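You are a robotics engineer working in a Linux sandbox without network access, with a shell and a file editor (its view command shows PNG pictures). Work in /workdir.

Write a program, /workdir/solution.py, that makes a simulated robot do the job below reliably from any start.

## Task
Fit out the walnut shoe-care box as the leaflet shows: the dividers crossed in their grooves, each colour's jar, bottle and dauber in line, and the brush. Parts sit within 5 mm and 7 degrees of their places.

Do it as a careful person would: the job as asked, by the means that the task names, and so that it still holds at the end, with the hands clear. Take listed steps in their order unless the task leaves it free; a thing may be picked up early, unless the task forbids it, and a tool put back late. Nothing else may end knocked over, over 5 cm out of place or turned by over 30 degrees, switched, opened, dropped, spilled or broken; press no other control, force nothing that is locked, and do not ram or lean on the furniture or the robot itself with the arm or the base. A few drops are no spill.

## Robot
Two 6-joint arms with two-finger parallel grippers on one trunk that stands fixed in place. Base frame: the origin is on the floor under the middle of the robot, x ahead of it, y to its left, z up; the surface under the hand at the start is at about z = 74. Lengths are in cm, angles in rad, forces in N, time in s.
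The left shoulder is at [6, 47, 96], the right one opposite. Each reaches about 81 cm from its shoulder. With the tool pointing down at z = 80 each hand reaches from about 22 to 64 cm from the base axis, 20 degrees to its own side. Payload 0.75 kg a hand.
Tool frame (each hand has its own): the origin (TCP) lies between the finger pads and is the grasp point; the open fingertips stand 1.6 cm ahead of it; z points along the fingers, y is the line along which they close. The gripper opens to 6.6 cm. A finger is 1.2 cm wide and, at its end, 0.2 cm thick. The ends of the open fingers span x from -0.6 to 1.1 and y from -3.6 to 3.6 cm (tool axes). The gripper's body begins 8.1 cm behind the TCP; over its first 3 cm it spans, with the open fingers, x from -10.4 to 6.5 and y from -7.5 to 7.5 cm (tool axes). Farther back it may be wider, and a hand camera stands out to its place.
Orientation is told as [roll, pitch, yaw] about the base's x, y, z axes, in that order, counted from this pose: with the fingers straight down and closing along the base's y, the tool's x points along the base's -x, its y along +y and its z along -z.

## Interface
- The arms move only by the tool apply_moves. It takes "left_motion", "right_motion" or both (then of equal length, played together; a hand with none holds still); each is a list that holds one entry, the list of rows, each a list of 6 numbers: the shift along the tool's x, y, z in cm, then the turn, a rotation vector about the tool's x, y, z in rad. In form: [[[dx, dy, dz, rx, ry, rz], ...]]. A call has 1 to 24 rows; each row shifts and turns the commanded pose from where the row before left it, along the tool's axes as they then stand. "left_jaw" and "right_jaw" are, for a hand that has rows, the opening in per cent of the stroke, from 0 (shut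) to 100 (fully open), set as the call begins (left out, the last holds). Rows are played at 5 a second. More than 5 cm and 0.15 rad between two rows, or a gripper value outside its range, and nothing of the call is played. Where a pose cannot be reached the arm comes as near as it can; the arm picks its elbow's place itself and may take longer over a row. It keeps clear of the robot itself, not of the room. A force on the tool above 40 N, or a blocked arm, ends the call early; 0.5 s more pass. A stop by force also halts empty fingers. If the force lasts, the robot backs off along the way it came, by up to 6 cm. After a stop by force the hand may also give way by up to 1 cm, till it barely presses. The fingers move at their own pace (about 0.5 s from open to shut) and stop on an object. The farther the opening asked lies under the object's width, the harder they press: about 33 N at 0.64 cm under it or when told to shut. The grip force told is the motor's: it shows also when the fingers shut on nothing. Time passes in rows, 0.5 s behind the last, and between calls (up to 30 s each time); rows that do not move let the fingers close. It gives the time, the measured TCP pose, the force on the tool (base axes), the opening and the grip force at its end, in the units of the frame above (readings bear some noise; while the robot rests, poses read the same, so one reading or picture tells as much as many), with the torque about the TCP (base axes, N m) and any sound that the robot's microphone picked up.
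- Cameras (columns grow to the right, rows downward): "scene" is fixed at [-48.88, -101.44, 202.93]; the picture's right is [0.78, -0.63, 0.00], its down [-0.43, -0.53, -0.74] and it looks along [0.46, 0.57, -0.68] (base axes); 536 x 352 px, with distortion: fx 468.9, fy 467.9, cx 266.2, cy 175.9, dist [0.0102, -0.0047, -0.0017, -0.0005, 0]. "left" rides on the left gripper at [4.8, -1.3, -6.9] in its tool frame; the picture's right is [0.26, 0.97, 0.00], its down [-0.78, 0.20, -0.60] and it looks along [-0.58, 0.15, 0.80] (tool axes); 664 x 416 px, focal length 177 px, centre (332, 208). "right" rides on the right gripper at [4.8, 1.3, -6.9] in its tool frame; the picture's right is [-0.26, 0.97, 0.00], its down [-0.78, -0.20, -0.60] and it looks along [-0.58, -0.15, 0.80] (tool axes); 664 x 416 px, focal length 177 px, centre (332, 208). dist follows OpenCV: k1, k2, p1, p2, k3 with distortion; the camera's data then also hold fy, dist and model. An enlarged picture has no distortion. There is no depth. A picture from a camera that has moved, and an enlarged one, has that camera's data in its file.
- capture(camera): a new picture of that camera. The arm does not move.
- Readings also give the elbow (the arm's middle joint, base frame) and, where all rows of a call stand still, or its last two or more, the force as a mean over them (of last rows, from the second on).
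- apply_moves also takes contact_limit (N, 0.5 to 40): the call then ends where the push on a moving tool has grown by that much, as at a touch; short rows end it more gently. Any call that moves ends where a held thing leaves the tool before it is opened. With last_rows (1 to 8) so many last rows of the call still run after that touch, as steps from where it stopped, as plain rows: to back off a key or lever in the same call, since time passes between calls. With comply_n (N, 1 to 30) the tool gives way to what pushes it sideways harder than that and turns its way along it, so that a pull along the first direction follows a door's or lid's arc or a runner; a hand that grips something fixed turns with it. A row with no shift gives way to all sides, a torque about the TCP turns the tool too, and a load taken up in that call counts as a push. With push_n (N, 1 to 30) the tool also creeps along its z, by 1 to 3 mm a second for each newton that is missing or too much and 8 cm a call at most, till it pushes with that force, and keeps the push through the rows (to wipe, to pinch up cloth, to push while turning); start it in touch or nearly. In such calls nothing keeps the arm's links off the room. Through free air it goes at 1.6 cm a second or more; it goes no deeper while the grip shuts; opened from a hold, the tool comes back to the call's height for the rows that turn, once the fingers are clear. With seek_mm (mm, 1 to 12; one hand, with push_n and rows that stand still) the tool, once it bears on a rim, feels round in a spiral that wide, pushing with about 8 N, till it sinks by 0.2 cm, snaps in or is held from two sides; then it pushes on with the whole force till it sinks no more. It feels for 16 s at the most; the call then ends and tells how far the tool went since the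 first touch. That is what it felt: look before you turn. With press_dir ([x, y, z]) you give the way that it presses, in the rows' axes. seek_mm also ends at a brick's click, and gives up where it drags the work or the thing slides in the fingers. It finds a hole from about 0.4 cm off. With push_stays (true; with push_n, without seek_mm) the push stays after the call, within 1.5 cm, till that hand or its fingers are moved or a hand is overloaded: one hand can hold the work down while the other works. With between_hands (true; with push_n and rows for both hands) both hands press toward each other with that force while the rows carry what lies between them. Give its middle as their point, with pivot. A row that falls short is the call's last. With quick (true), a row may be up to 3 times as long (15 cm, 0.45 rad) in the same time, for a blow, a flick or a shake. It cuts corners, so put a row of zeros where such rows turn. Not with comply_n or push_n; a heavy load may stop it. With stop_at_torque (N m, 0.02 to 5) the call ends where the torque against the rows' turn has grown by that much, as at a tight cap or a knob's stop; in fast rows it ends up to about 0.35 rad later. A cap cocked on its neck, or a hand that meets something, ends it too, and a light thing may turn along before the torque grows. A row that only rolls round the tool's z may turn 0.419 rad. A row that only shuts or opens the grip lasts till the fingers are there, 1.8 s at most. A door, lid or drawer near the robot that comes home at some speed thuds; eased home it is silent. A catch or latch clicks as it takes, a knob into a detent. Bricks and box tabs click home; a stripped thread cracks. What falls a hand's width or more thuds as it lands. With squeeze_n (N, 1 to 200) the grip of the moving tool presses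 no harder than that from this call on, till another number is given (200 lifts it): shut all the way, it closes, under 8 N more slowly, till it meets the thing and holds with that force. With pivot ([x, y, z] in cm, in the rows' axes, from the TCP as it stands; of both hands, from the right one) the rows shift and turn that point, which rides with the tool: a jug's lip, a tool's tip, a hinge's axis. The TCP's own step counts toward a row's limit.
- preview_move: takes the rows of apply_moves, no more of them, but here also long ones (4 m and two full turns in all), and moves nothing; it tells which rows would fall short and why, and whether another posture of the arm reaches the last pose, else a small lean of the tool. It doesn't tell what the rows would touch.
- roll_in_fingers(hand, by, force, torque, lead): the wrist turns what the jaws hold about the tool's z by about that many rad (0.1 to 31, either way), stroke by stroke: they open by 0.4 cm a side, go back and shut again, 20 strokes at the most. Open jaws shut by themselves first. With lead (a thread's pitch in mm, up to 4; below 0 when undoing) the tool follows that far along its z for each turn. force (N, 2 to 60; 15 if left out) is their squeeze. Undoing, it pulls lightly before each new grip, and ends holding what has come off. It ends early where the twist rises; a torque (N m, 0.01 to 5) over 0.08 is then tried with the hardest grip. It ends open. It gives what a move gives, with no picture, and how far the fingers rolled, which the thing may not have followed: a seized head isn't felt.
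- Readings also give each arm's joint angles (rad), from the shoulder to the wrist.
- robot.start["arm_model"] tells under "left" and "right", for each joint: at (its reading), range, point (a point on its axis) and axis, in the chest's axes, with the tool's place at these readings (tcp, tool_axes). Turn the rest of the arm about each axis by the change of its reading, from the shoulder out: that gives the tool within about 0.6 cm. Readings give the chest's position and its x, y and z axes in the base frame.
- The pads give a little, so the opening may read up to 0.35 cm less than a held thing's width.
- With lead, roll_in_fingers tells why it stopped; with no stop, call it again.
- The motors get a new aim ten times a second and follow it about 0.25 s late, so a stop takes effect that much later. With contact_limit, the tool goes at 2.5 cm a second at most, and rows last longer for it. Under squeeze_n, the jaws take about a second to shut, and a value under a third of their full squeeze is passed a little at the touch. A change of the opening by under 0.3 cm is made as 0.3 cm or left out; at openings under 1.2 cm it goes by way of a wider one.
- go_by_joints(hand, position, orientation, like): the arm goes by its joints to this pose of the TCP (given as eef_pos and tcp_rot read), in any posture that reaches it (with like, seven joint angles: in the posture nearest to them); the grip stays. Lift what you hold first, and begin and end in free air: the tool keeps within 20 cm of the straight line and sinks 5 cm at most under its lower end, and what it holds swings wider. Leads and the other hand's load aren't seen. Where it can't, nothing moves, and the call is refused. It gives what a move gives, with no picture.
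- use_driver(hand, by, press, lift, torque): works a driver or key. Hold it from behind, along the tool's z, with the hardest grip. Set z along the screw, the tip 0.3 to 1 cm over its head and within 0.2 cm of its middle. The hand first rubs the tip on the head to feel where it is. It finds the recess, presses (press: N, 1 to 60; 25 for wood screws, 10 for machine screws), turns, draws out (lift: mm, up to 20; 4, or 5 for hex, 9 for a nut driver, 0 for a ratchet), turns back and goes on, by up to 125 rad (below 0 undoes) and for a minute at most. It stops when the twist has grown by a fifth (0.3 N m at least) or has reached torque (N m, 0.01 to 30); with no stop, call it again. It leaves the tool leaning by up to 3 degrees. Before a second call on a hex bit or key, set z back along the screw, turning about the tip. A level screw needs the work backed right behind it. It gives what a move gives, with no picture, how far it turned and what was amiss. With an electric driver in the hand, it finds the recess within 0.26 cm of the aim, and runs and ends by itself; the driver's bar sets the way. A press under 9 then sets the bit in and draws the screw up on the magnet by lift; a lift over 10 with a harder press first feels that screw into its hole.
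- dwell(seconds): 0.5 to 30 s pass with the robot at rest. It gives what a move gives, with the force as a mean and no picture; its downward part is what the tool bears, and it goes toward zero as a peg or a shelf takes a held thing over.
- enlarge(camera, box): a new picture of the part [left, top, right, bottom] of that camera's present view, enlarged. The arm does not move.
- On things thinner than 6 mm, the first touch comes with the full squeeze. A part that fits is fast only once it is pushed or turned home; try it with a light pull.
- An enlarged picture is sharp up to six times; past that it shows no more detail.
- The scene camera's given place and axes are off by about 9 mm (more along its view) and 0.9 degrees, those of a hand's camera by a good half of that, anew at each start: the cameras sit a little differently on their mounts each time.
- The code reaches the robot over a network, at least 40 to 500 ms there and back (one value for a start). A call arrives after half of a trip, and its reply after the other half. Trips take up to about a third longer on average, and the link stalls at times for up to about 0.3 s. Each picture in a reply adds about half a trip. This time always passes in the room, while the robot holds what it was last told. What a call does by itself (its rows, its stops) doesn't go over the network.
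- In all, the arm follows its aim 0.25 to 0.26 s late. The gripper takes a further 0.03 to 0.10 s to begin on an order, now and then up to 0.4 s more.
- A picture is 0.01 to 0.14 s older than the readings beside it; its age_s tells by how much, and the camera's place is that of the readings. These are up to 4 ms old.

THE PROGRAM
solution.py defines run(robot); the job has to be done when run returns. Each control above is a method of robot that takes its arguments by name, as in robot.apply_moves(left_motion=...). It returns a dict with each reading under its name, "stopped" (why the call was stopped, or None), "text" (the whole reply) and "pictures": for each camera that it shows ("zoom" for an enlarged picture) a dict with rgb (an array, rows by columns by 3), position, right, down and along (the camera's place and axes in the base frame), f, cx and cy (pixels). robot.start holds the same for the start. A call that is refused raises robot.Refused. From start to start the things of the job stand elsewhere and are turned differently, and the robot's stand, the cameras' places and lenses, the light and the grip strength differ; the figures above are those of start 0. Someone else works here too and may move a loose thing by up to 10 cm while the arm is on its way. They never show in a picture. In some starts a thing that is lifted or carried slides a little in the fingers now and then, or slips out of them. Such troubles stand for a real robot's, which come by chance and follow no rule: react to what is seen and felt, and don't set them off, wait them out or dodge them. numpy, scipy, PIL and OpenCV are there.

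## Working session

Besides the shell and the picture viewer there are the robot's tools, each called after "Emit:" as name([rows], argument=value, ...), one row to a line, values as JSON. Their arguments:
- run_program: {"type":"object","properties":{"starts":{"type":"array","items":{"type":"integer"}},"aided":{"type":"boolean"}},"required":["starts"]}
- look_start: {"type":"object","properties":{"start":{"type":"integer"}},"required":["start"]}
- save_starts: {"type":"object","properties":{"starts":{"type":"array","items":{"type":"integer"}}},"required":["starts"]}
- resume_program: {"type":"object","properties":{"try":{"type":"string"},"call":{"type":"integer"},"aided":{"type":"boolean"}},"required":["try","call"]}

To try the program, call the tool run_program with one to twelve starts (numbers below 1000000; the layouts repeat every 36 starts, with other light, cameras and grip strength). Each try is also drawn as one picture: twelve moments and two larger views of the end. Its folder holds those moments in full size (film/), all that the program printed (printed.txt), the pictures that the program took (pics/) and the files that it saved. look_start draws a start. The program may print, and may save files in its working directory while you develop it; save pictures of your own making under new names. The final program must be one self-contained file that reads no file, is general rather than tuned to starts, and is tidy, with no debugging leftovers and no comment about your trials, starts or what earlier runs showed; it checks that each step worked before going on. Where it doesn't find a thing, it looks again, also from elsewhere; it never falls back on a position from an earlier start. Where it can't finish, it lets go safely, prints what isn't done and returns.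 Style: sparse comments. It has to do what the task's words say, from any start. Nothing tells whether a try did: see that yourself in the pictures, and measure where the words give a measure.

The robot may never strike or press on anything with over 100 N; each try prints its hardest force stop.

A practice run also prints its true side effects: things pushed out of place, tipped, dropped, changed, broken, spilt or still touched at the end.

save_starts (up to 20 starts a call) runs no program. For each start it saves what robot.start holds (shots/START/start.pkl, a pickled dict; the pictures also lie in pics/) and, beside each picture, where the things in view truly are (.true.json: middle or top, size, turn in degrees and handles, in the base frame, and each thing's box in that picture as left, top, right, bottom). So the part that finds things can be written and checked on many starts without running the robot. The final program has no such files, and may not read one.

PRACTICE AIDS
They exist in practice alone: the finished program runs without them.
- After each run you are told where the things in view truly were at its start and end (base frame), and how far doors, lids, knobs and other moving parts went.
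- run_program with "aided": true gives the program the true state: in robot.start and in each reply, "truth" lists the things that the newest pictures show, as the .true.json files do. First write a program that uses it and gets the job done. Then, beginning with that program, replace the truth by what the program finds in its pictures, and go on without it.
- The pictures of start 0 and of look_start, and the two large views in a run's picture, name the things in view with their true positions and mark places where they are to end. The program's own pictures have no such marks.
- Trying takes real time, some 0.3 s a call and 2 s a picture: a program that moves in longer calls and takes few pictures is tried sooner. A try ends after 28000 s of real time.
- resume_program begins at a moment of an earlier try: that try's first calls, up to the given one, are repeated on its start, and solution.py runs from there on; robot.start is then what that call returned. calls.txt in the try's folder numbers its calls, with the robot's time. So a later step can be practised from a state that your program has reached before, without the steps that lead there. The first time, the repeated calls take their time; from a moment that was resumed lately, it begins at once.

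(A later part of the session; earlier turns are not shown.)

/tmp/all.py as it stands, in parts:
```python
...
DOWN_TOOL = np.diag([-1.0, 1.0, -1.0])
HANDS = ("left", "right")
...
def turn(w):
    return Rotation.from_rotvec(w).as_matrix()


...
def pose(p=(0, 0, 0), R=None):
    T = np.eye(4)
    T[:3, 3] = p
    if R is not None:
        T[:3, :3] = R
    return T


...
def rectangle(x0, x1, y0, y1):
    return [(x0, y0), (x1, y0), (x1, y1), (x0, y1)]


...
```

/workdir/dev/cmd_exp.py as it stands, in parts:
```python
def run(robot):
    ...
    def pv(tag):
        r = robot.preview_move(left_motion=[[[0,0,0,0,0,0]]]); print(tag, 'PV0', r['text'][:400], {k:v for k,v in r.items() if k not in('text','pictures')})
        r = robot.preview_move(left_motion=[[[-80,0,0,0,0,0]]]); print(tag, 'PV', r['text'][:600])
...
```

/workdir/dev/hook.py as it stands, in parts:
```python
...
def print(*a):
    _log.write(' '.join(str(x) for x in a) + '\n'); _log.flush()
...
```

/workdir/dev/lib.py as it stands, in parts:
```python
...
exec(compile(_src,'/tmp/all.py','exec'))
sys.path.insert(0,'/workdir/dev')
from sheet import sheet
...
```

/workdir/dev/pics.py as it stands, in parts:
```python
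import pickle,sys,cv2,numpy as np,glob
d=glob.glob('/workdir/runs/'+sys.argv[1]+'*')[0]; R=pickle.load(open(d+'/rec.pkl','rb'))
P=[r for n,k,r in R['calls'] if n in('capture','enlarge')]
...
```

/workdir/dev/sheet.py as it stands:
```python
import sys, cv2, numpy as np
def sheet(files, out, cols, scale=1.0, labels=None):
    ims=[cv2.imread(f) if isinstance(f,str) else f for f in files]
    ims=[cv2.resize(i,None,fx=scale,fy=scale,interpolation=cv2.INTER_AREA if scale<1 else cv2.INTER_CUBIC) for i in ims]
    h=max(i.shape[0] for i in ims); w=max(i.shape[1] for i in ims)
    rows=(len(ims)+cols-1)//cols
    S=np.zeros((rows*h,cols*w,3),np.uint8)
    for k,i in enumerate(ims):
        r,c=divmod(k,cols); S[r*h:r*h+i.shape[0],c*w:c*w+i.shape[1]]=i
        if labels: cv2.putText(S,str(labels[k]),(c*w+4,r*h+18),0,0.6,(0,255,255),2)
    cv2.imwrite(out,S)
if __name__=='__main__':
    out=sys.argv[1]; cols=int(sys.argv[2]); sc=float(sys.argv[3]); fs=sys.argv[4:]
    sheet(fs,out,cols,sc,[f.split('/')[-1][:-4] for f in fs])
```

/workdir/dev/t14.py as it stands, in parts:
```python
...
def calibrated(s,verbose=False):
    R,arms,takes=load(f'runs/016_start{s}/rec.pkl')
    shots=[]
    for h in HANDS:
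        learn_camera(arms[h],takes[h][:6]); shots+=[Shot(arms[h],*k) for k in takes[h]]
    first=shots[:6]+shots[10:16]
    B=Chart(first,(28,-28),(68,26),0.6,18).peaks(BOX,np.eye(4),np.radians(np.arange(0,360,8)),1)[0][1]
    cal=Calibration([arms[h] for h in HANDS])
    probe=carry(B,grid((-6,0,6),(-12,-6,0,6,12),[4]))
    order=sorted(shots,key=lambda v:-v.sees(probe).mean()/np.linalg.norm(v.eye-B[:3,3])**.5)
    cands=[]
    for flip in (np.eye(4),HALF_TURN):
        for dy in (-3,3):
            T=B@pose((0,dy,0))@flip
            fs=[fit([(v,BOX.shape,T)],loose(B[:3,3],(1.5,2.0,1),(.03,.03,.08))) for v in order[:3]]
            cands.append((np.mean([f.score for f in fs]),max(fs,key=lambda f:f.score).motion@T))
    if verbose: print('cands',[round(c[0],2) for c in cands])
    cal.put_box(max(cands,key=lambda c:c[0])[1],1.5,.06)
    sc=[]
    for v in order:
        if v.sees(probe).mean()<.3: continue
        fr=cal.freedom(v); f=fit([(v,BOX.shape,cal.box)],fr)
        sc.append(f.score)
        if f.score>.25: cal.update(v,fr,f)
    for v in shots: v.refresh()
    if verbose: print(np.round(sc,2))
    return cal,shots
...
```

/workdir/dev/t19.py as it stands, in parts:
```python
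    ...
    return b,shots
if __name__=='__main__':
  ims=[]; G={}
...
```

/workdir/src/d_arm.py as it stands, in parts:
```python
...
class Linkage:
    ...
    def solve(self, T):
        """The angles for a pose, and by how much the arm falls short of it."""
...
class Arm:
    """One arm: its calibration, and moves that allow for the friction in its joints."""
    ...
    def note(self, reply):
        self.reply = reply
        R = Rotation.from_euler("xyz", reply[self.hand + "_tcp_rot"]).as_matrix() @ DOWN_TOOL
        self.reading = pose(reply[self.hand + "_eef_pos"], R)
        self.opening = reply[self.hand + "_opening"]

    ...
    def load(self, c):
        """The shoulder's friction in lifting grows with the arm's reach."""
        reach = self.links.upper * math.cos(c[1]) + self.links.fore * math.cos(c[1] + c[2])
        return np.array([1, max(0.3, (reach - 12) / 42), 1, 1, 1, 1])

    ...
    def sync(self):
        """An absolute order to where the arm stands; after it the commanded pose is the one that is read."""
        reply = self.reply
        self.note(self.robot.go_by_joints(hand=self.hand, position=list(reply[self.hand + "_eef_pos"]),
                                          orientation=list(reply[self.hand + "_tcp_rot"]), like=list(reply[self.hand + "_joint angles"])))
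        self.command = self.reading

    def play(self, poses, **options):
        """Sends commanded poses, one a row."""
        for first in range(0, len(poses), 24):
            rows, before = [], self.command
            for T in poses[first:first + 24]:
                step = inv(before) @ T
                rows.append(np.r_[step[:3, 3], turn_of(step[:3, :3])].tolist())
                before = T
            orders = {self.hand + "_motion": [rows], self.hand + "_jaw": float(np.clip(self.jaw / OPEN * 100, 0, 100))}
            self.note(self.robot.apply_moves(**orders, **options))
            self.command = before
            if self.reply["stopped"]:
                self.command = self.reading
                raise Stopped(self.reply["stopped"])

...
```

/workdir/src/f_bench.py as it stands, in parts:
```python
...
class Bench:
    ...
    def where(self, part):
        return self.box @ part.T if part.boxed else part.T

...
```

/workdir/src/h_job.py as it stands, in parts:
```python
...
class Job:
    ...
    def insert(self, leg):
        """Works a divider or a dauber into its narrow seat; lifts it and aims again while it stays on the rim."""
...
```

View /workdir/view/a.png

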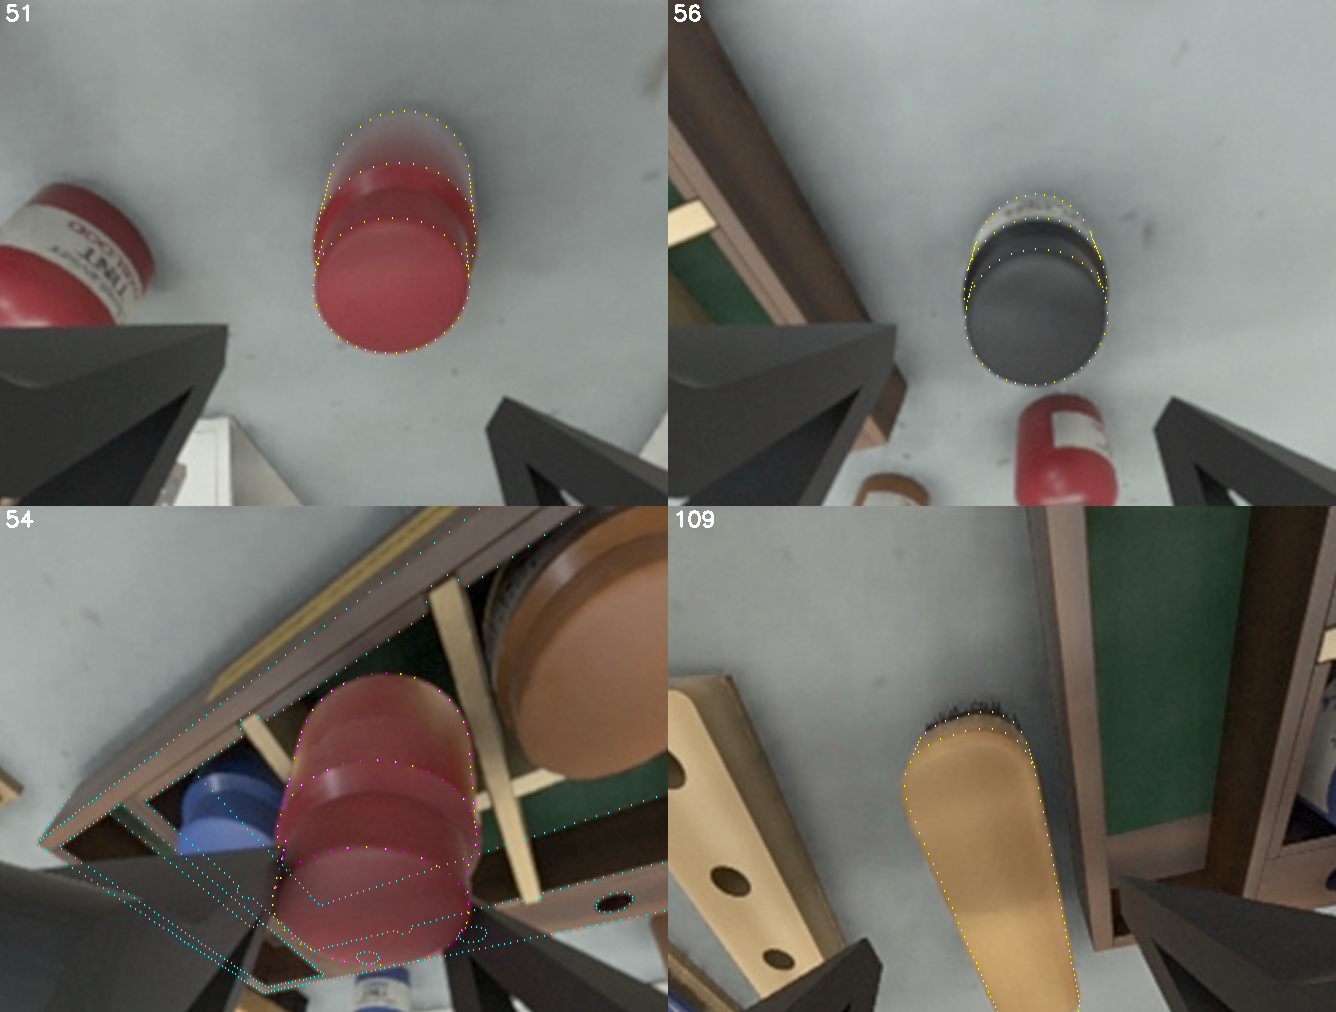

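```bash
cd /workdir; cat dev/lib.py; cat > dev/joints.py <<'E'
import sys,pickle,glob
sys.path.insert(0,'/workdir/dev')
from lib import *
np.set_printoptions(suppress=True,linewidth=200,precision=1)
d=glob.glob('/workdir/runs/'+sys.argv[1]+'*')[0]; R=pickle.load(open(d+'/rec.pkl','rb'))
class F: start=R['start']
arms={h:Arm(F,h) for h in HANDS}
def replay():
  for i,(n,k,r) in enumerate(R['calls'],1):
    if n=='go_by_joints':
        a=arms[k['hand']]; a.note(r); a.command=a.reading; yield i,'sync',a,None,None,None,r
    if n=='apply_moves':
        h='left' if 'left_motion' in k else 'right'; a=arms[h]
        before=a.now; cs=[a.links.solve(a.command)[0]]
        for row in k[h+'_motion'][0]:
            a.command=a.command@pose(row[:3],turn(row[3:])); cs.append(a.links.solve(a.command)[0])
        a.note(r)
        yield i,'move',a,before,np.array(cs),k,r
if __name__=='__main__':
  lo,hi=int(sys.argv[2]),int(sys.argv[3])
  for i,w,a,before,cs,k,r in replay():
    if lo<=i<=hi:
        if w=='sync': print(i,'sync'); continue
        print(i,a.hand[0],'rows',len(cs)-1,'t %.1f'%r['time'],'moved',(a.now-before)[:3]*1000,'cmd-read',(cs[-1]-a.now)*1000,'z %.2f'%a.reading[2,3],'jaw',round(k[a.hand+'_jaw']),'F',r[a.hand+'_ft_force'])
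E
python3 dev/joints.py 019_start6 225 310
```

```text
import glob,sys,pickle,time,json
_src=''.join(open(f).read() for f in sorted(glob.glob('/workdir/src/*.py')))
open('/tmp/all.py','w').write(_src)
exec(compile(_src,'/tmp/all.py','exec'))
sys.path.insert(0,'/workdir/dev')
from sheet import sheet
np.set_printoptions(suppress=True,precision=3,linewidth=190)
def camT(p): return pose(p['position'],Rotation.from_matrix(np.array([p['right'],p['down'],p['along']]).T).as_matrix())
def rd(r,h): return pose(r[h+'_eef_pos'],Rotation.from_euler('xyz',r[h+'_tcp_rot']).as_matrix()@DOWN_TOOL)
def draw(view,items,scale=2,crop=None):
    im=np.clip(view.rgb[...,::-1],0,255).astype(np.uint8).copy()
    im[view.free<.5]//=2
    im=cv2.resize(im,None,fx=scale,fy=scale,interpolation=cv2.INTER_CUBIC)
    allu=[]
    for it in items:
        shape,T=it[:2]; col=it[2] if len(it)>2 else (0,255,255)
        E=shape.edges(carry(inv(T),view.eye),T[2,:3]); u=(view.project(carry(T,E[:,:3]))+.5)*scale
        allu.append(u)
        for x,y in u.astype(int):
            if 0<=x<im.shape[1] and 0<=y<im.shape[0]: im[y,x]=col; im[y-1,x]=col
    if crop is not None:
        u=np.concatenate(allu); u=u[u[:,0]>-1000]; c=np.median(u,0) if len(u) else np.zeros(2)
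        w,h=crop; x=int(np.clip(c[0]-w/2,0,max(0,im.shape[1]-w))); y=int(np.clip(c[1]-h/2,0,max(0,im.shape[0]-h)))
        im=im[y:y+h,x:x+w]
    return im
225 l rows 5 t 497.2 moved [  4.5  36.8 -24. ] cmd-read [ 2.3  8.2 -3.8  1.3 -6.5 -0.3] z 84.19 jaw 0 F [-4.1, 3.7, 0.0]
226 l rows 9 t 499.9 moved [ 2.1 57.5 23.3] cmd-read [  0.2   9.5  13.9   4.9 -17.1  -1.4] z 80.48 jaw 0 F [-1.6, 1.3, 4.6]
227 l rows 2 t 501.4 moved [-0.3  0.5  5. ] cmd-read [ 0.4  9.   8.9  4.3 -4.6 -0.3] z 80.36 jaw 76 F [1.1, -0.5, 1.3]
228 l rows 6 t 503.6 moved [  3.3 -44.7 -15.1] cmd-read [ -1.  -35.9  -1.2   2.7  -1.4   0.4] z 83.22 jaw 76 F [1.0, -1.8, -2.7]
229 l rows 5 t 505.5 moved [  2.8 -37.3 -38.6] cmd-read [ -0.4 -41.7   5.6   7.3  -4.1  -6.7] z 86.30 jaw 100 F [0.1, -0.3, -2.1]
231 l rows 12 t 509.8 moved [594.9 -27.1  40.1] cmd-read [  3.7 -35.2  15.3  10.5 -19.1   3.2] z 87.30 jaw 100 F [4.1, -1.0, -0.1]
232 l rows 5 t 511.7 moved [ 1.9 50.4 37.3] cmd-read [  2.6   5.   11.   14.3 -13.2   0.2] z 83.56 jaw 100 F [0.4, -0.4, 2.3]
234 l rows 5 t 514.4 moved [ 1.9 36.8 11.9] cmd-read [  2.2   4.2  16.1  14.9 -19.8   2.1] z 81.32 jaw 86 F [1.0, 0.0, 1.5]
235 l rows 2 t 515.7 moved [3.4 3.1 1.5] cmd-read [  1.7   1.7  12.3  16.6 -12.7  -1.2] z 81.11 jaw 86 F [-3.9, -0.1, 0.6]
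236 l rows 2 t 517.1 moved [ 3.1 -0.   6.2] cmd-read [ 1.2  4.8  7.7 21.3 -8.5 -6.9] z 81.00 jaw 86 F [0.4, -0.8, 2.7]
237 l rows 2 t 518.4 moved [3.4 0.8 4.1] cmd-read [  1.1   4.    9.8  21.6 -10.7  -9.3] z 80.90 jaw 86 F [1.2, -1.3, 2.1]
238 l rows 6 t 520.6 moved [-13.6  25.5   8.4] cmd-read [-0.1  6.9  4.7 20.3 -9.4 -7. ] z 79.24 jaw 86 F [-0.3, 0.4, 1.1]
239 l rows 2 t 521.9 moved [0.6 0.5 0.6] cmd-read [  5.    5.8  13.2  11.5 -20.    7.9] z 79.20 jaw 86 F [1.1, 0.5, 1.2]
240 l rows 2 t 523.2 moved [1.2 1.3 4.9] cmd-read [  5.7   4.9   8.9   9.9 -12.3  10.8] z 79.03 jaw 86 F [-0.1, 0.5, 1.2]
241 l rows 2 t 524.5 moved [3.1 2.  2.7] cmd-read [  2.8   4.2  11.1  16.6 -12.4  -5.9] z 78.90 jaw 86 F [1.5, 0.5, 1.2]
242 l rows 2 t 526.6 moved [ 0.7  0.7 -0.2] cmd-read [  2.    3.6  11.3  18.6 -12.6  -8.2] z 78.87 jaw 0 F [-1.3, 0.2, 4.1]
243 l rows 2 t 527.9 moved [ 0.   2.  -0.5] cmd-read [  2.    1.6  11.8  19.  -11.2  -8.7] z 78.78 jaw 84 F [-1.8, -0.4, 1.8]
244 l rows 6 t 530.1 moved [  1.9 -36.4  -0.4] cmd-read [  1.7 -39.2  -3.9  17.2  -0.8  -7.6] z 80.64 jaw 84 F [0.0, -0.7, -2.2]
245 l rows 5 t 532.0 moved [  1.4 -42.  -21.3] cmd-read [  2.2 -45.    3.3  13.3  -9.8  -3.2] z 83.33 jaw 100 F [-0.2, 0.0, -1.8]
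246 sync
247 l rows 2 t 534.6 moved [-5.2 -0.3 -0.6] cmd-read [ -3.2 -45.1 -17.8  -6.1   2.3   1.1] z 83.05 jaw 100 F [0.1, -0.3, -2.0]
249 l rows 4 t 537.1 moved [-2.3 46.2 -2.7] cmd-read [-1.8 -2.7 -7.6 -8.2 -0.4  9.2] z 80.87 jaw 86 F [-3.8, 0.2, 1.0]
250 l rows 2 t 538.5 moved [-1.4  0.6  1.7] cmd-read [-2.5 -0.6 -9.7 -2.   8.8  5.4] z 80.81 jaw 86 F [0.6, -0.2, 1.5]
251 l rows 5 t 540.4 moved [ 2.6 28.5 16.4] cmd-read [  3.1  -4.5   3.1 -11.4   0.3   9.9] z 78.79 jaw 86 F [0.1, 0.7, 1.3]
252 l rows 2 t 541.9 moved [-6.3  6.   1.8] cmd-read [-0.2 -8.   6.6 -9.1 -8.9  9.9] z 78.45 jaw 86 F [-1.0, 1.3, 1.6]
253 l rows 2 t 543.2 moved [0.  2.9 0.4] cmd-read [-0.6 -4.9  8.1 -5.1 -7.4  7.7] z 78.35 jaw 86 F [1.1, 0.4, 1.7]
254 l rows 2 t 545.2 moved [0.2 0.6 0.8] cmd-read [-0.8 -5.5  7.3 -4.7 -6.1  7.1] z 78.30 jaw 0 F [-1.0, 1.0, 5.4]
255 l rows 2 t 546.8 moved [0.2 0.5 0.7] cmd-read [-0.9 -6.   6.6 -5.9 -6.7  7.7] z 78.24 jaw 84 F [-0.9, 1.3, 0.5]
256 l rows 6 t 549.0 moved [ -0.7 -35.3  -1. ] cmd-read [ -0.3 -48.7 -11.6  -2.8   7.2   1.1] z 80.07 jaw 84 F [0.9, -0.6, -2.5]
257 l rows 5 t 550.9 moved [ -0.1 -49.4  -8.4] cmd-read [ -0.9 -47.7 -16.4   1.7  10.1  -6.9] z 82.86 jaw 100 F [0.8, 0.5, -2.2]
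258 sync
259 l rows 3 t 553.7 moved [  5.6  -5.1 -34.2] cmd-read [  3.8 -49.7  -6.5  -5.4  -4.1  -2.5] z 83.86 jaw 100 F [0.0, -0.5, -1.2]
261 l rows 5 t 556.4 moved [ 0.8 36.3 31.1] cmd-read [  1.8  -0.7   0.3   1.  -10.   -2.7] z 81.09 jaw 86 F [0.0, -0.4, 0.9]
262 l rows 2 t 557.7 moved [-0.4  2.4  2.6] cmd-read [-2.  -3.5  1.8  1.5 -9.2 -2.7] z 80.97 jaw 86 F [1.7, -0.1, 2.9]
263 l rows 6 t 559.9 moved [-1.1 34.9 -6.8] cmd-read [ -1.9  -3.4  -7.1  -0.1 -10.3   0.2] z 79.31 jaw 86 F [-4.4, 0.8, 2.4]
264 l rows 2 t 561.9 moved [ 0.1 -0.7 -6.5] cmd-read [-1.9 -2.8 -0.6  3.5 -6.2 -6.8] z 79.61 jaw 0 F [-3.2, 0.8, 3.7]
265 l rows 8 t 564.4 moved [ -0.4 -66.7 -23.9] cmd-read [ -1.3 -54.5  -7.5  10.1  -4.8 -15.2] z 83.68 jaw 0 F [1.5, 0.6, -3.6]
266 l rows 6 t 566.5 moved [ -0.6 -73.3 -69. ] cmd-read [ -1.2 -55.3 -10.1   4.2   3.5  -6. ] z 89.48 jaw 0 F [0.4, 0.0, -3.2]
267 l rows 14 t 570.3 moved [-684.7   67.9 -123.7] cmd-read [  2.    0.5 -21.2  -4.7  -0.2   0.9] z 89.58 jaw 0 F [-2.5, 3.2, -1.0]
268 l rows 5 t 572.2 moved [ 1.7 44.4 64. ] cmd-read [  5.7   2.1 -10.7  -6.1  -2.2  -0.3] z 85.35 jaw 0 F [0.8, 0.2, 0.5]
270 l rows 6 t 575.2 moved [-0.4  5.3 35.6] cmd-read [-0.6 -0.1 -7.5 -2.7 -5.6 -5.9] z 84.36 jaw 0 F [0.1, -0.4, 1.2]
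271 l rows 2 t 576.5 moved [-1.8  3.5  7.2] cmd-read [-0.6 -3.1 -9.2 -4.1 -3.8 -3.1] z 83.97 jaw 0 F [0.4, 0.4, 0.5]
272 l rows 2 t 577.9 moved [-0.8  2.4  4.2] cmd-read [-1.  -2.  -6.2 -2.6 -5.6 -1.7] z 83.76 jaw 0 F [1.0, 0.0, 0.0]
273 l rows 2 t 579.3 moved [-0.9  2.6  4.3] cmd-read [-1.  -2.2 -6.3  0.  -6.3 -3.5] z 83.50 jaw 0 F [0.3, 0.4, 1.1]
274 l rows 8 t 581.8 moved [ 4.2 44.9 14.6] cmd-read [  3.1   7.8 -13.   -5.9  -5.7   2.3] z 80.66 jaw 0 F [-4.2, 4.6, 4.8]
275 l rows 2 t 583.3 moved [ 0.6  7.2 -2.4] cmd-read [  2.5   0.6 -10.7   0.8  -5.4  -0.7] z 80.29 jaw 75 F [-2.5, 2.1, 0.8]
276 l rows 6 t 585.5 moved [  2.9 -44.6  -6.6] cmd-read [  2.  -47.4 -18.4   2.7   2.9  -5.9] z 82.93 jaw 75 F [0.9, -0.6, -1.3]
277 l rows 5 t 587.4 moved [  0.4 -50.4 -13.8] cmd-read [  4.4 -41.9 -28.7  -4.4  12.1  -1.2] z 86.09 jaw 100 F [0.1, -0.5, -2.8]
279 l rows 10 t 591.1 moved [393.4 -36.2  84.1] cmd-read [  3.7 -41.4 -11.5  -0.3  11.7   0.4] z 83.62 jaw 100 F [5.4, -0.9, -1.6]
281 l rows 5 t 593.8 moved [ 1.2 31.2 21.9] cmd-read [ 3.1  5.5 -9.7 -0.7  2.2  3.5] z 81.40 jaw 86 F [-0.1, 0.6, 1.7]
282 l rows 6 t 595.9 moved [ 0.  38.6 13.7] cmd-read [ -2.1   3.  -12.9  -2.6   0.9   1.2] z 78.97 jaw 86 F [-0.4, 0.7, 0.7]
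283 l rows 2 t 597.2 moved [-0.5  6.5 -3.8] cmd-read [ -2.5  -3.2   1.8  -1.9 -11.    0.6] z 78.74 jaw 86 F [0.2, 0.1, 1.4]
284 l rows 2 t 598.6 moved [-1.1  3.4  2.3] cmd-read [-1.9 -0.1 -4.3 -1.9 -7.2 -1.1] z 78.50 jaw 86 F [-0.4, 0.3, 0.6]
285 l rows 2 t 599.9 moved [-1.6  2.8  0.3] cmd-read [-0.1  0.5 -2.3 -4.3 -4.6 -2.7] z 78.37 jaw 86 F [1.2, 0.4, 2.0]
286 l rows 2 t 601.5 moved [-0.4 -0.2  1.5] cmd-read [ 0.3  0.7 -3.9 -4.5 -3.3 -2.2] z 78.34 jaw 0 F [-0.4, 1.3, 3.7]
287 l rows 2 t 602.8 moved [-0.2  1.2 -2. ] cmd-read [ 0.4 -0.5 -1.9 -4.6 -6.  -2. ] z 78.32 jaw 85 F [-1.1, 0.3, 1.6]
288 l rows 6 t 605.0 moved [ -0.7 -36.6 -10.9] cmd-read [ -1.4 -42.5 -20.9   2.3   9.5  -6. ] z 80.54 jaw 85 F [0.6, 0.2, -2.2]
289 l rows 5 t 606.9 moved [ -1.8 -41.4 -28.2] cmd-read [ -0.3 -46.3 -16.   -2.7   5.9  -2.4] z 83.49 jaw 100 F [0.6, -0.3, -2.6]
290 sync
291 l rows 2 t 609.5 moved [  7.4 -10.3  -2.1] cmd-read [  1.4 -45.  -17.5  -1.8   1.2  -3.5] z 83.86 jaw 100 F [1.1, -0.8, -2.9]
293 l rows 5 t 612.2 moved [-6.5 34.7 34.9] cmd-read [-1.3  2.9 -8.  -6.9  0.5  5.1] z 81.09 jaw 86 F [0.4, -0.9, 1.7]
294 l rows 6 t 614.4 moved [-2.  34.3  9.3] cmd-read [ 1.2  0.9 -7.  -8.8  1.7 10.2] z 79.04 jaw 86 F [0.6, 0.2, 2.1]
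295 l rows 2 t 615.7 moved [-1.   3.8  0.7] cmd-read [ 0.3 -2.3 -2.7 -6.1 -3.2 10.5] z 78.82 jaw 86 F [-0.7, -0.7, 0.8]
296 l rows 2 t 617.0 moved [ 0.6  4.9 -0.4] cmd-read [ 3.3 -3.4 -1.6 -3.8 -7.3  6.4] z 78.56 jaw 86 F [-0.7, 0.3, 0.2]
297 l rows 2 t 618.4 moved [-0.2  5.1  2.2] cmd-read [ 4.3 -3.6 -4.2 -5.2 -6.1  8. ] z 78.23 jaw 86 F [-0.4, 0.2, 1.7]
298 l rows 2 t 619.9 moved [ 0.5  0.3 -0.1] cmd-read [ 3.8 -3.9 -4.1 -5.  -4.9  7.5] z 78.22 jaw 0 F [-2.1, 0.2, 5.7]
299 l rows 2 t 621.4 moved [ 0.6  0.9 -0.6] cmd-read [ 3.2 -4.8 -3.4 -4.6 -0.6  7. ] z 78.20 jaw 85 F [0.5, -1.2, 0.5]
300 l rows 6 t 623.6 moved [  2.7 -33.4 -20.8] cmd-read [  1.1 -49.   -6.8  -0.3  -4.6  -1.3] z 80.50 jaw 85 F [-0.4, 0.1, -3.2]
301 l rows 5 t 625.5 moved [  2.2 -44.7 -22.5] cmd-read [  1.5 -48.6 -12.8  -0.3   4.8   0.9] z 83.47 jaw 100 F [-0.8, -0.8, -2.8]
302 sync
303 l rows 2 t 628.2 moved [ -0.7 -12.   -1. ] cmd-read [ -3.5 -48.    2.3   3.2  -1.2  -7.7] z 83.91 jaw 100 F [4.6, -2.7, -2.0]
305 l rows 5 t 630.9 moved [-4.8 41.5 17.1] cmd-read [-1.2  0.6 -0.9  2.  -5.3 -4.7] z 81.25 jaw 86 F [0.5, -0.7, 2.2]
306 l rows 6 t 633.0 moved [ 2.9 39.6  4. ] cmd-read [  2.4  -7.2   5.1   2.5 -11.1  -2.7] z 79.04 jaw 86 F [-1.4, 1.2, 1.4]
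307 l rows 2 t 635.0 moved [ 0.5 -3.   1.8] cmd-read [ 2.  -4.2  3.3  2.2 -2.3 -2.5] z 79.18 jaw 0 F [-4.7, 1.0, 4.9]
308 l rows 2 t 636.6 moved [ 2.2  1.7 -0.6] cmd-read [-0.2 -5.8  3.9  4.5 -3.3 -4.1] z 79.10 jaw 82 F [0.5, 0.0, 0.6]
309 l rows 6 t 638.7 moved [  3.1 -33.1 -20.7] cmd-read [ -0.1 -51.2  -3.4   3.4  -3.6  -2.9] z 81.40 jaw 82 F [0.6, -0.7, -2.6]
310 l rows 5 t 640.7 moved [  3.  -44.9 -24.2] cmd-read [ -0.  -48.6 -10.1   4.3   4.   -5.8] z 84.45 jaw 100 F [0.5, -0.1, -1.3]
```

```bash
cd /workdir; cat > dev/t21.py <<'E'
import sys,pickle,glob
sys.path.insert(0,'/workdir/dev')
from lib import *
np.set_printoptions(suppress=True,linewidth=200,precision=1)
def rnd(T,pd=1,ad=2):
    e=Rotation.from_matrix(T[:3,:3]@DOWN_TOOL.T).as_euler('xyz')
    return pose(np.round(T[:3,3],pd),Rotation.from_euler('xyz',np.round(e,ad)).as_matrix()@DOWN_TOOL)
def data(run,mode):
    R=pickle.load(open(run+'/rec.pkl','rb'))
    class F: start=R['start']
    arms={h:Arm(F,h) for h in HANDS}; out=[]
    for i,(n,k,r) in enumerate(R['calls'],1):
        if n=='go_by_joints':
            a=arms[k['hand']]; a.note(r); a.command=a.reading
        if n=='apply_moves':
            h='left' if 'left_motion' in k else 'right'; a=arms[h]; before=a.now
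            if mode=='start': a.command=rnd(a.command)
            for row in k[h+'_motion'][0]:
                if mode=='rowin': row=np.r_[np.round(row[:3],1),np.round(row[3:],2)]
                if mode=='rowin3': row=np.r_[np.round(row[:3],2),np.round(row[3:],3)]
                a.command=a.command@pose(row[:3],turn(row[3:]))
                if mode=='row': a.command=rnd(a.command)
            if mode=='end': a.command=rnd(a.command)
            c=rnd(a.command) if mode in('out','start') else a.command
            a.note(r); out.append(np.r_[i,h=='left',a.now-before,a.links.solve(c)[0]-a.now,a.now])
    return np.array(out)
if __name__=='__main__':
  for mode in ('none','out','row','end','start','rowin','rowin3'):
    res=[]
    for run in glob.glob('runs/019_*'):
        D=data(run,mode); r=[]
        for j in range(6):
            e=[]
            for h in (0,1):
              for w in (1,-1):
                m=(D[:,2+j]*w>0.004)&(D[:,1]==h)
                if m.sum()>3: e+=list(D[m,8+j]-D[m,8+j].mean())
            r.append(np.std(e)*1000)
        res.append(r)
    print(mode,np.mean(res,0))
E
python3 dev/t21.py
```

```text
none [3.9 9.6 7.3 7.1 5.8 6.6]
out [4.1 9.9 8.7 9.1 7.9 9.2]
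row [ 34.3  53.3 106.2  56.9  96.8  82.8]
end [11.3 20.8 31.8 25.4 24.1 28.7]
start [11.3 22.1 36.9 25.5 28.  29.2]
rowin [30.4 61.3 81.7 73.  66.1 74.9]
rowin3 [ 4.8 10.9 11.5  8.5  9.8 10. ]
```

```bash
cd /workdir; python3 - <<'E'
import pickle
R=pickle.load(open('runs/019_start6/rec.pkl','rb'))
for i in (234,245,246):
    n,k,r=R['calls'][i-1]; print(n,r['text'][:900]); print()
print(R['start'].keys())
E
ls dev; grep -l -i "round" dev/*.py
```

```text
apply_moves time: 514.4
left_eef_pos: [64.89, 34.2, 81.32]
left_tcp_rot: [0.033, -0.417, -0.553]
left_ft_force: [1.0, 0.0, 1.5]
left_torque: [-0.01, 0.1, -0.01]
left_opening: 5.7
left_grasp_force: 0.2
left_joint angles: [0.175, 0.792, 0.0, 1.237, 0.182, 0.719, -0.487]
left_elbow: [31.21, 42.61, 112.79]
right_eef_pos: [29.68, -42.45, 105.8]
right_tcp_rot: [-0.009, -0.085, 0.129]
right_ft_force: [-0.5, 0.7, 0.6]
right_torque: [0.03, 0.0, -0.04]
right_opening: 6.57
right_grasp_force: 0.2
right_joint angles: [0.201, -0.447, 0.0, 2.014, -0.016, 1.489, 0.072]
right_elbow: [-1.4, -48.49, 125.6]
left joints allow a turn about the tool's z of: [2.443, -3.491]
chest position: [-0.01, -0.01, 96.01]
chest axes: [[1.0, 0.0, 0.0], [0.0, 1.0, 0.0], [0.0, 0.0, 1.0]]

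apply_moves time: 532.0
left_eef_pos: [64.58, 34.62, 83.33]
left_tcp_rot: [0.035, -0.41, -0.553]
left_ft_force: [-0.2, 0.0, -1.8]
left_torque: [-0.03, -0.07, 0.01]
left_opening: 6.54
left_grasp_force: 0.0
left_joint angles: [0.169, 0.75, 0.0, 1.243, 0.171, 0.763, -0.48]
left_elbow: [30.39, 42.8, 113.9]
right_eef_pos: [29.67, -42.46, 105.81]
right_tcp_rot: [-0.009, -0.085, 0.129]
right_ft_force: [-0.5, 0.2, 0.3]
right_torque: [0.02, 0.05, -0.01]
right_opening: 6.57
right_grasp_force: 0.0
right_joint angles: [0.201, -0.447, 0.0, 2.014, -0.016, 1.489, 0.073]
right_elbow: [-1.4, -48.49, 125.6]
left joints allow a turn about the tool's z of: [2.443, -3.491]
chest position: [-0.01, -0.01, 96.01]
chest axes: [[1.0, 0.0, 0.0], [0.0, 1.0, 0.0], [0.0, 0.0, 1.0]]

go_by_joints time: 533.2
left_eef_pos: [64.46, 34.66, 83.07]
left_tcp_rot: [0.031, -0.405, -0.553]
left_ft_force: [0.7, 0.1, 1.5]
left_torque: [0.02, 0.1, -0.02]
left_opening: 6.54
left_grasp_force: 0.1
left_joint angles: [0.169, 0.754, 0.0, 1.243, 0.171, 0.764, -0.48]
left_elbow: [30.5, 42.81, 113.8]
right_eef_pos: [29.67, -42.46, 105.81]
right_tcp_rot: [-0.009, -0.085, 0.129]
right_ft_force: [0.6, -0.3, 0.4]
right_torque: [-0.02, 0.01, 0.0]
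right_opening: 6.57
right_grasp_force: 0.0
right_joint angles: [0.201, -0.447, 0.0, 2.014, -0.016, 1.489, 0.073]
right_elbow: [-1.4, -48.49, 125.6]
chest position: [-0.01, -0.01, 96.01]
chest axes: [[1.0, 0.0, 0.0], [0.0, 1.0, 0.0], [0.0, 0.0, 1.0]]

dict_keys(['stopped', 'text', 'time', 'left_eef_pos', 'left_tcp_rot', 'left_ft_force', 'left_torque', 'left_opening', 'left_grasp_force', 'left_joint angles', 'left_elbow', 'right_eef_pos', 'right_tcp_rot', 'right_ft_force', 'right_torque', 'right_opening', 'right_grasp_force', 'right_joint angles', 'right_elbow', 'chest position', 'chest axes', 'truth', 'pictures', 'arm_model'])
Tw.npy
boxfits.pkl
cmd_exp.py
exp_base.py
grounds.pkl
hook.py
joints.py
lib.py
m1.py
m2.pkl
m2.py
m3.py
main_exp.py
meas.py
mounts.pkl
pics.py
poses16.pkl
scene1.npy
shades.pkl
sheet.py
survey_exp.py
t1.py
t10.py
t11.py
t12.py
t13.py
t14.py
t15.py
t16.py
t17.py
t18.py
t19.py
t2.py
t20.py
t21.py
t3.py
t4.py
t5.py
t6.py
t7.py
t8.py
t9.py
views9.py
dev/exp_base.py
dev/joints.py
dev/m2.py
dev/m3.py
dev/meas.py
dev/t10.py
dev/t13.py
dev/t14.py
dev/t15.py
dev/t16.py
dev/t17.py
dev/t18.py
dev/t19.py
dev/t20.py
dev/t21.py
dev/t3.py
dev/t6.py
dev/t7.py
```

```bash
cd /workdir; cat dev/m3.py | head -40; cat > dev/t22.py <<'E'
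import sys,pickle,glob
sys.path.insert(0,'/workdir/dev')
from lib import *
from t21 import rnd
import matplotlib; matplotlib.use('Agg'); import matplotlib.pyplot as plt
run=sys.argv[1]
R=pickle.load(open(run+'/rec.pkl','rb'))
class F: start=R['start']
arms={h:Arm(F,h) for h in HANDS}; out={h:[] for h in HANDS}; syncs=[]
eul=lambda T:Rotation.from_matrix(T[:3,:3]@DOWN_TOOL.T).as_euler('xyz')
for i,(n,k,r) in enumerate(R['calls'],1):
    if n=='go_by_joints':
        a=arms[k['hand']]; a.note(r); a.command=a.reading; syncs.append((i,k['hand']))
    if n=='apply_moves':
        h='left' if 'left_motion' in k else 'right'; a=arms[h]; before=a.now
        for row in k[h+'_motion'][0]: a.command=a.command@pose(row[:3],turn(row[3:]))
        a.note(r); out[h].append(np.r_[i,a.now-before,a.links.solve(a.command)[0]-a.now,eul(a.command),eul(a.reading)])
fig,ax=plt.subplots(6,2,figsize=(16,11))
for c,h in enumerate(HANDS):
    D=np.array(out[h])
    for j in range(6):
        ax[j,c].scatter(D[:,0],D[:,7+j]*1000,c=np.where(D[:,1+j]>0.003,'r',np.where(D[:,1+j]<-0.003,'b','gray')),s=7)
        for i,hh in syncs:
            if hh==h: ax[j,c].axvline(i,c='g',lw=.5)
plt.tight_layout(); plt.savefig('view/a.png',dpi=80)
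E
python3 dev/t22.py runs/019_start1
```

```text
from meas import *
from sheet import sheet
L=pickle.load(open('../runs/008_start1/log.pkl','rb'))
groups,Ts,B=pickle.load(open('m2.pkl','rb'))
Tw=Ts[0]@pose([0,0,-.3])@np.linalg.inv(B)
np.save('Tw.npy',Tw)
cam=np.linalg.inv(Tw)[:3,3]
def lathe(k,xy,z0,prof,crop):
    p=L[k]['pic']; s=2; im=cv2.resize(np.ascontiguousarray(p['rgb'][...,::-1]),None,fx=s,fy=s,interpolation=cv2.INTER_CUBIC)
    t=np.linspace(0,2*np.pi,50)
    for r,z in prof:
        u=prj(p,Tw,np.c_[xy[0]+r*np.cos(t),xy[1]+r*np.sin(t),0*t+z0+z])
        for v in u: cv2.circle(im,tuple(((v+.5)*s-.5).round().astype(int)),1,(0,255,255),-1)
    c=(prj(p,Tw,[xy[0],xy[1],z0+prof[-1][1]/2])*s).astype(int)
    return im[max(0,c[1]-crop[1]):c[1]+crop[1],max(0,c[0]-crop[0]):c[0]+crop[0]]
a=lathe(7,[56.8,5.2],74,[(2.3,0),(2.3,3.2),(2.0,3.7),(2.0,5.3)],(230,300))
b=lathe(8,[31.1,25.7],74,[(2.25,0),(2.25,5.),(1.1,6.4),(1.1,8.4)],(230,300))
c=lathe(5,[44.8,-35.2],74.6,[(.6,2.4),(.66,7.6),(1.1,9.3),(.7,10.4)],(230,300))
sheet([a,b,c],'../view/a.png',3)
def side(k,xy,deg,off,ra,rb,s=50):
    d=np.array([np.cos(np.radians(deg)),np.sin(np.radians(deg)),0]);n=np.array([d[1],-d[0],0])
    return rect(L[k]['pic'],Tw,np.r_[xy,74]+off*n,d,[0,0,1],ra,rb,s)
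def top(k,xy,deg,z,ra,rb,s=50):
    d=np.array([np.cos(np.radians(deg)),np.sin(np.radians(deg)),0]);n=np.array([-d[1],d[0],0])
    return rect(L[k]['pic'],Tw,np.r_[xy,74+z],d,n,ra,rb,s)
sheet([side(4,[31.1,-25.8],11,.3,(-8,8),(-1,6)),top(4,[31.9,-29.9],11,.8,(-8,8),(-7,0)),top(3,[26.3,-1.4],-86,4.2,(-13,13),(-5,3),31),top(3,[26.3,-1.4],-86,.8,(-13,13),(-4,4),31),top(5,[50.8,-33.25],18,3,(-9,9),(-4,4),44),side(5,[50.8,-33.25],18,1.8,(-9,9),(-1,7),44),top(6,[48.3,-23],18,4.9,(-8,8),(-4,4),45),side(6,[48.3,-23],18,2,(-8,8),(-1,7),45)],'../view/b.png',2)Traceback (most recent call last):
  File "/workdir/dev/t22.py", line 5, in <module>
    import matplotlib; matplotlib.use('Agg'); import matplotlib.pyplot as plt
    ^^^^^^^^^^^^^^^^^
ModuleNotFoundError: No module named 'matplotlib'
```

View /workdir/view/a.png

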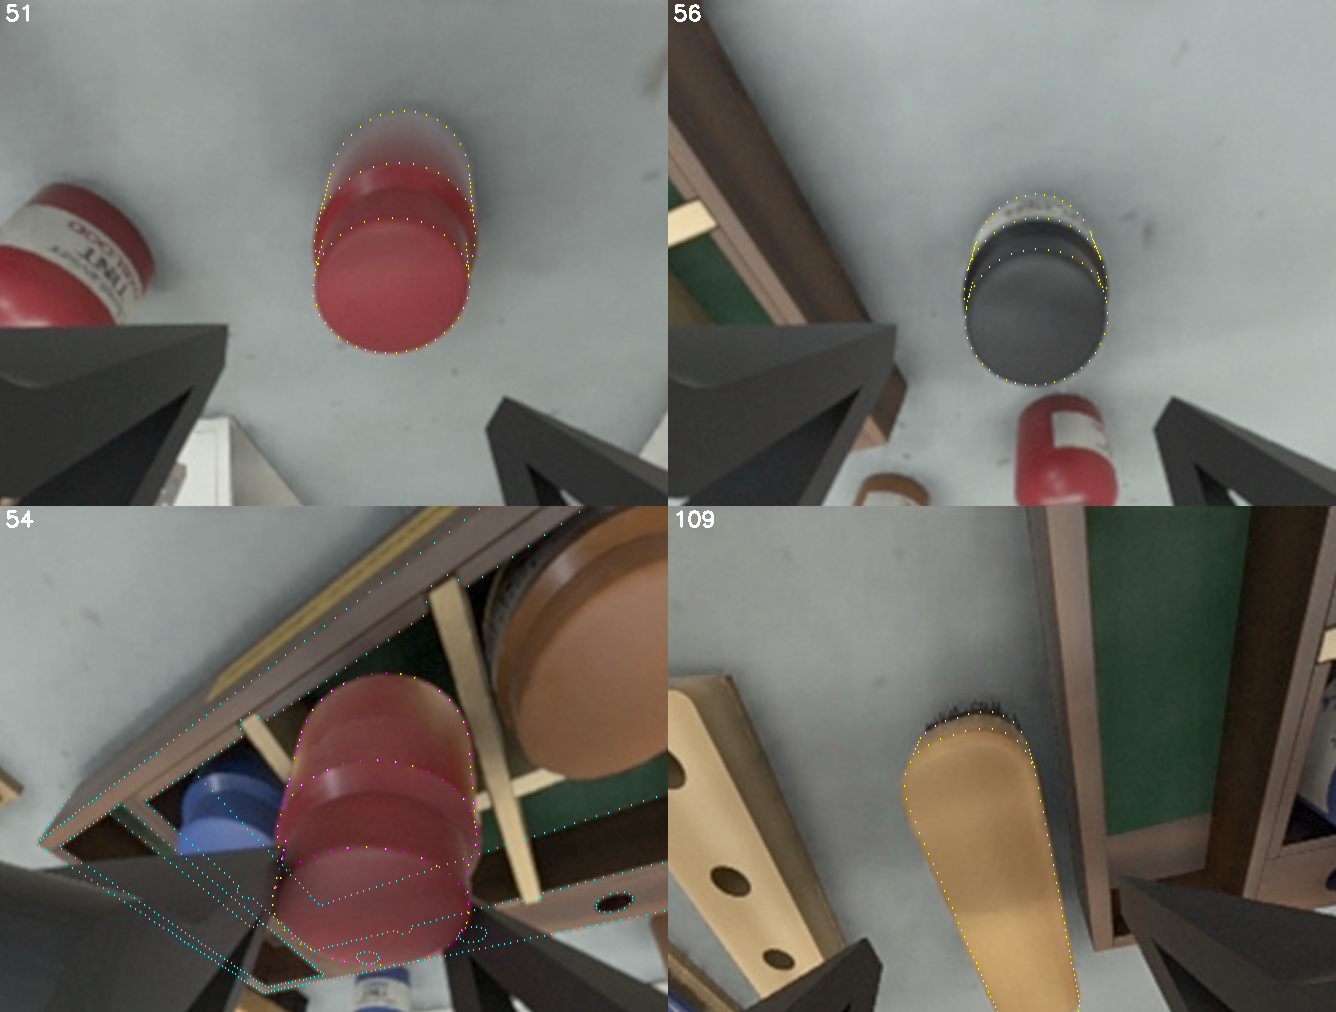

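```bash
cd /workdir; cat dev/cmd_exp.py | head -30; cat > dev/plot.py <<'E'
import cv2,numpy as np
def panel(x,y,col=None,w=640,h=150,yr=None,title='',lines=()):
    im=np.full((h,w,3),255,np.uint8); x=np.asarray(x,float); y=np.asarray(y,float)
    lo,hi=yr or (y.min(),y.max()); X=lambda v:int(30+(v-x.min())/(np.ptp(x)+1e-9)*(w-35)); Y=lambda v:int(h-6-(v-lo)/(hi-lo+1e-9)*(h-12))
    cv2.line(im,(30,Y(0)),(w,Y(0)),(200,200,200))
    for l in lines: cv2.line(im,(X(l),0),(X(l),h),(0,200,0))
    for i in range(len(x)): cv2.circle(im,(X(x[i]),Y(y[i])),2,(0,0,0) if col is None else col[i],-1)
    cv2.putText(im,'%.3g'%hi,(0,12),0,.35,(0,0,0)); cv2.putText(im,'%.3g'%lo,(0,h-4),0,.35,(0,0,0)); cv2.putText(im,title+' x %.3g..%.3g'%(x.min(),x.max()),(60,12),0,.4,(0,0,0)); cv2.rectangle(im,(0,0),(w-1,h-1),(0,0,0))
    return im
E
python3 - <<'E'
s=open('/workdir/dev/t22.py').read()
s=s.replace("import matplotlib; matplotlib.use('Agg'); import matplotlib.pyplot as plt","from plot import panel")
s=s[:s.index('fig,ax')]+'''
cols=[]
for h in HANDS:
    D=np.array(out[h])
    cols.append(np.vstack([panel(D[:,0],D[:,7+j]*1000,[(0,0,255) if m>.003 else (255,0,0) if m<-.003 else (170,170,170) for m in D[:,1+j]],yr=(-60,30) if j==1 else (-25,25),title=h+str(j),lines=[i for i,hh in syncs if hh==h]) for j in range(6)]))
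cv2.imwrite('view/a.png',np.hstack(cols))
'''
open('/workdir/dev/t22.py','w').write(s)
E
python3 dev/t22.py runs/019_start6
```

```text
def run(robot):
    robot = Recorder(robot)
    a = Arm(robot, 'left')
    def pv(tag):
        r = robot.preview_move(left_motion=[[[0,0,0,0,0,0]]]); print(tag, 'PV0', r['text'][:400], {k:v for k,v in r.items() if k not in('text','pictures')})
        r = robot.preview_move(left_motion=[[[-80,0,0,0,0,0]]]); print(tag, 'PV', r['text'][:600])
    pv('start')
    T = tool_pose((32, 30, 100), 0, 0)
    a.sync(a.angles(T)[0]); print('after sync', a.reading[:3,3], a.command[:3,3]); print(a.reply['text'])
    pv('sync')
    for i in range(3):
        a.play([a.command]*5); print('zero', a.reading[:3,3])
    a.play([shifted(a.command,(0,0,2))]*3); print('up2', a.reading[:3,3], a.command[:3,3])
    a.play([shifted(a.command,(0,0,-2))]*3); print('down2', a.reading[:3,3], a.command[:3,3])
    robot.save()
```

View /workdir/view/a.png

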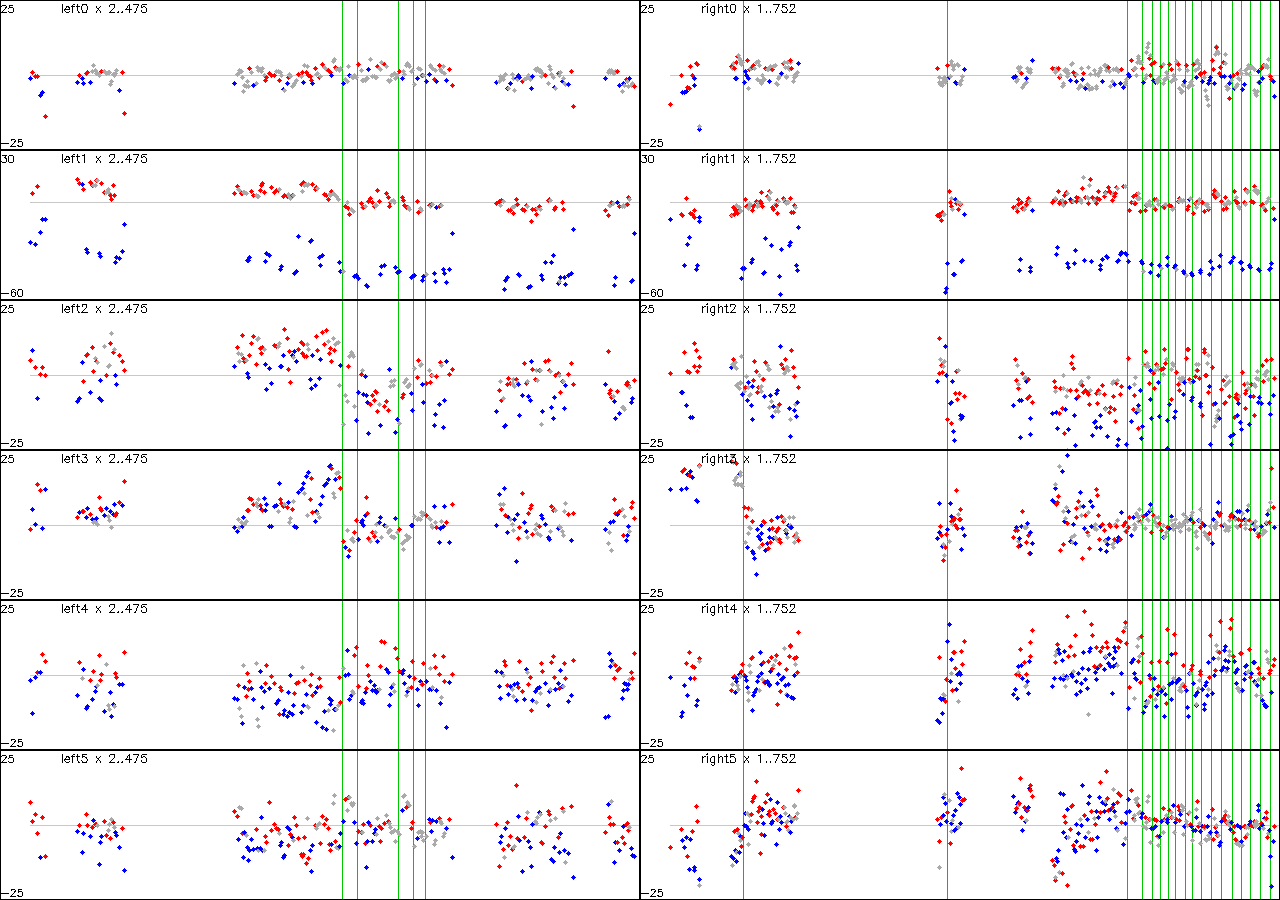

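```bash
cd /workdir; for f in $(grep -l "PV0" runs/*/log.txt runs/*/printed.txt 2>/dev/null); do echo $f; cut -c1-520 $f | grep -v -E "^(right|left|chest|time)" | head -24; done; ls runs | tr '\n' ' '; head -c 1500 runs/019_start1/calls.txt
```

```text
runs/015_start0/printed.txt
start PV0 every row is in reach {'stopped': None, 'every row is in reach': ''}
start PV left hand would fall short: row 1 (row 1: the arm is stretched; short by 71.8 cm and 0.0 rad; no clear posture reaches the last pose from here)
after sync [32.04 29.79 99.19] [ 32.  30. 100.]
sync PV0 every row is in reach {'stopped': None, 'every row is in reach': ''}
sync PV left hand would fall short: row 1 (row 1: the arm is stretched; short by 52.7 cm and 0.0 rad; no clear posture reaches the last pose from here)
zero [31.99 29.84 99.14]
zero [32.   29.85 99.14]
zero [31.99 29.87 99.13]
up2 [ 31.9   29.83 100.75] [ 32.  30. 102.]
down2 [32.1  29.72 99.73] [ 32.  30. 100.]
002_start1 004_start1 005_start13 005_start18 005_start21 005_start24 005_start25 005_start3 005_start34 005_start6 005_start9 006_start1 007_start1 008_start1 009_start1 009_start22 009_start7 010_start1 010_start7 011_start7 012_start7 013_start7 014_start0 015_start0 016_start1 016_start10 016_start11 016_start12 016_start2 016_start3 016_start4 016_start5 016_start6 016_start7 016_start8 016_start9 017_start1 018_start1 018_start10 018_start5 018_start6 019_start1 019_start10 019_start5 019_start6 1 3.0 s apply_moves
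2 5.2 s apply_moves
3 5.3 s capture
4 8.0 s apply_moves
5 8.1 s capture
6 10.9 s apply_moves
7 11.0 s capture
8 13.7 s apply_moves
9 13.8 s capture
10 17.5 s apply_moves
11 17.6 s capture
12 19.9 s apply_moves
13 19.9 s capture
14 23.2 s apply_moves
15 26.8 s apply_moves
16 26.9 s capture
17 29.6 s apply_moves
18 29.7 s capture
19 32.6 s apply_moves
20 32.7 s capture
21 35.3 s apply_moves
22 35.4 s capture
23 39.1 s apply_moves
24 39.2 s capture
25 41.5 s apply_moves
26 41.6 s capture
27 46.8 s apply_moves
28 46.9 s capture
29 51.1 s apply_moves
30 51.2 s capture
31 56.7 s apply_moves
32 58.5 s apply_moves
33 58.6 s capture
34 64.4 s apply_moves
35 65.4 s apply_moves
36 65.5 s capture
37 68.8 s apply_moves
38 72.7 s apply_moves
39 72.8 s capture
40 76.7 s apply_moves
41 76.8 s capture
42 82.4 s apply_moves
43 84.0 s apply_moves
44 84.1 s capture
45 87.9 s apply_moves
46 88.0 s capture
47 102.2 s apply_moves
48 103.2 s apply_moves
49 107.0 s apply_moves
50 107.1 s capture
51 108.9 s apply_moves
52 109.9 s apply_moves
53 110.9 s apply_moves
54 112.0 s apply_moves
55 113.8 s apply_moves
56 115.0 s apply_moves
57 117.2 s apply_moves
58 118.4 s apply_moves
59 121.0 s apply_moves
60 121.1 s capture
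61 122.9 s apply_moves
62 123.0 s capture
63 128.1 s apply_moves
64 131.9 s apply_moves
65 136.3 s apply_moves
66 137.5 s apply_moves
67 139.3 s apply_moves
68 140.9 s apply_moves
69 141.0 s capture
70 144.5 s apply_moves
71 144.6 s capture
72 149.2 s apply_moves
73 1
```

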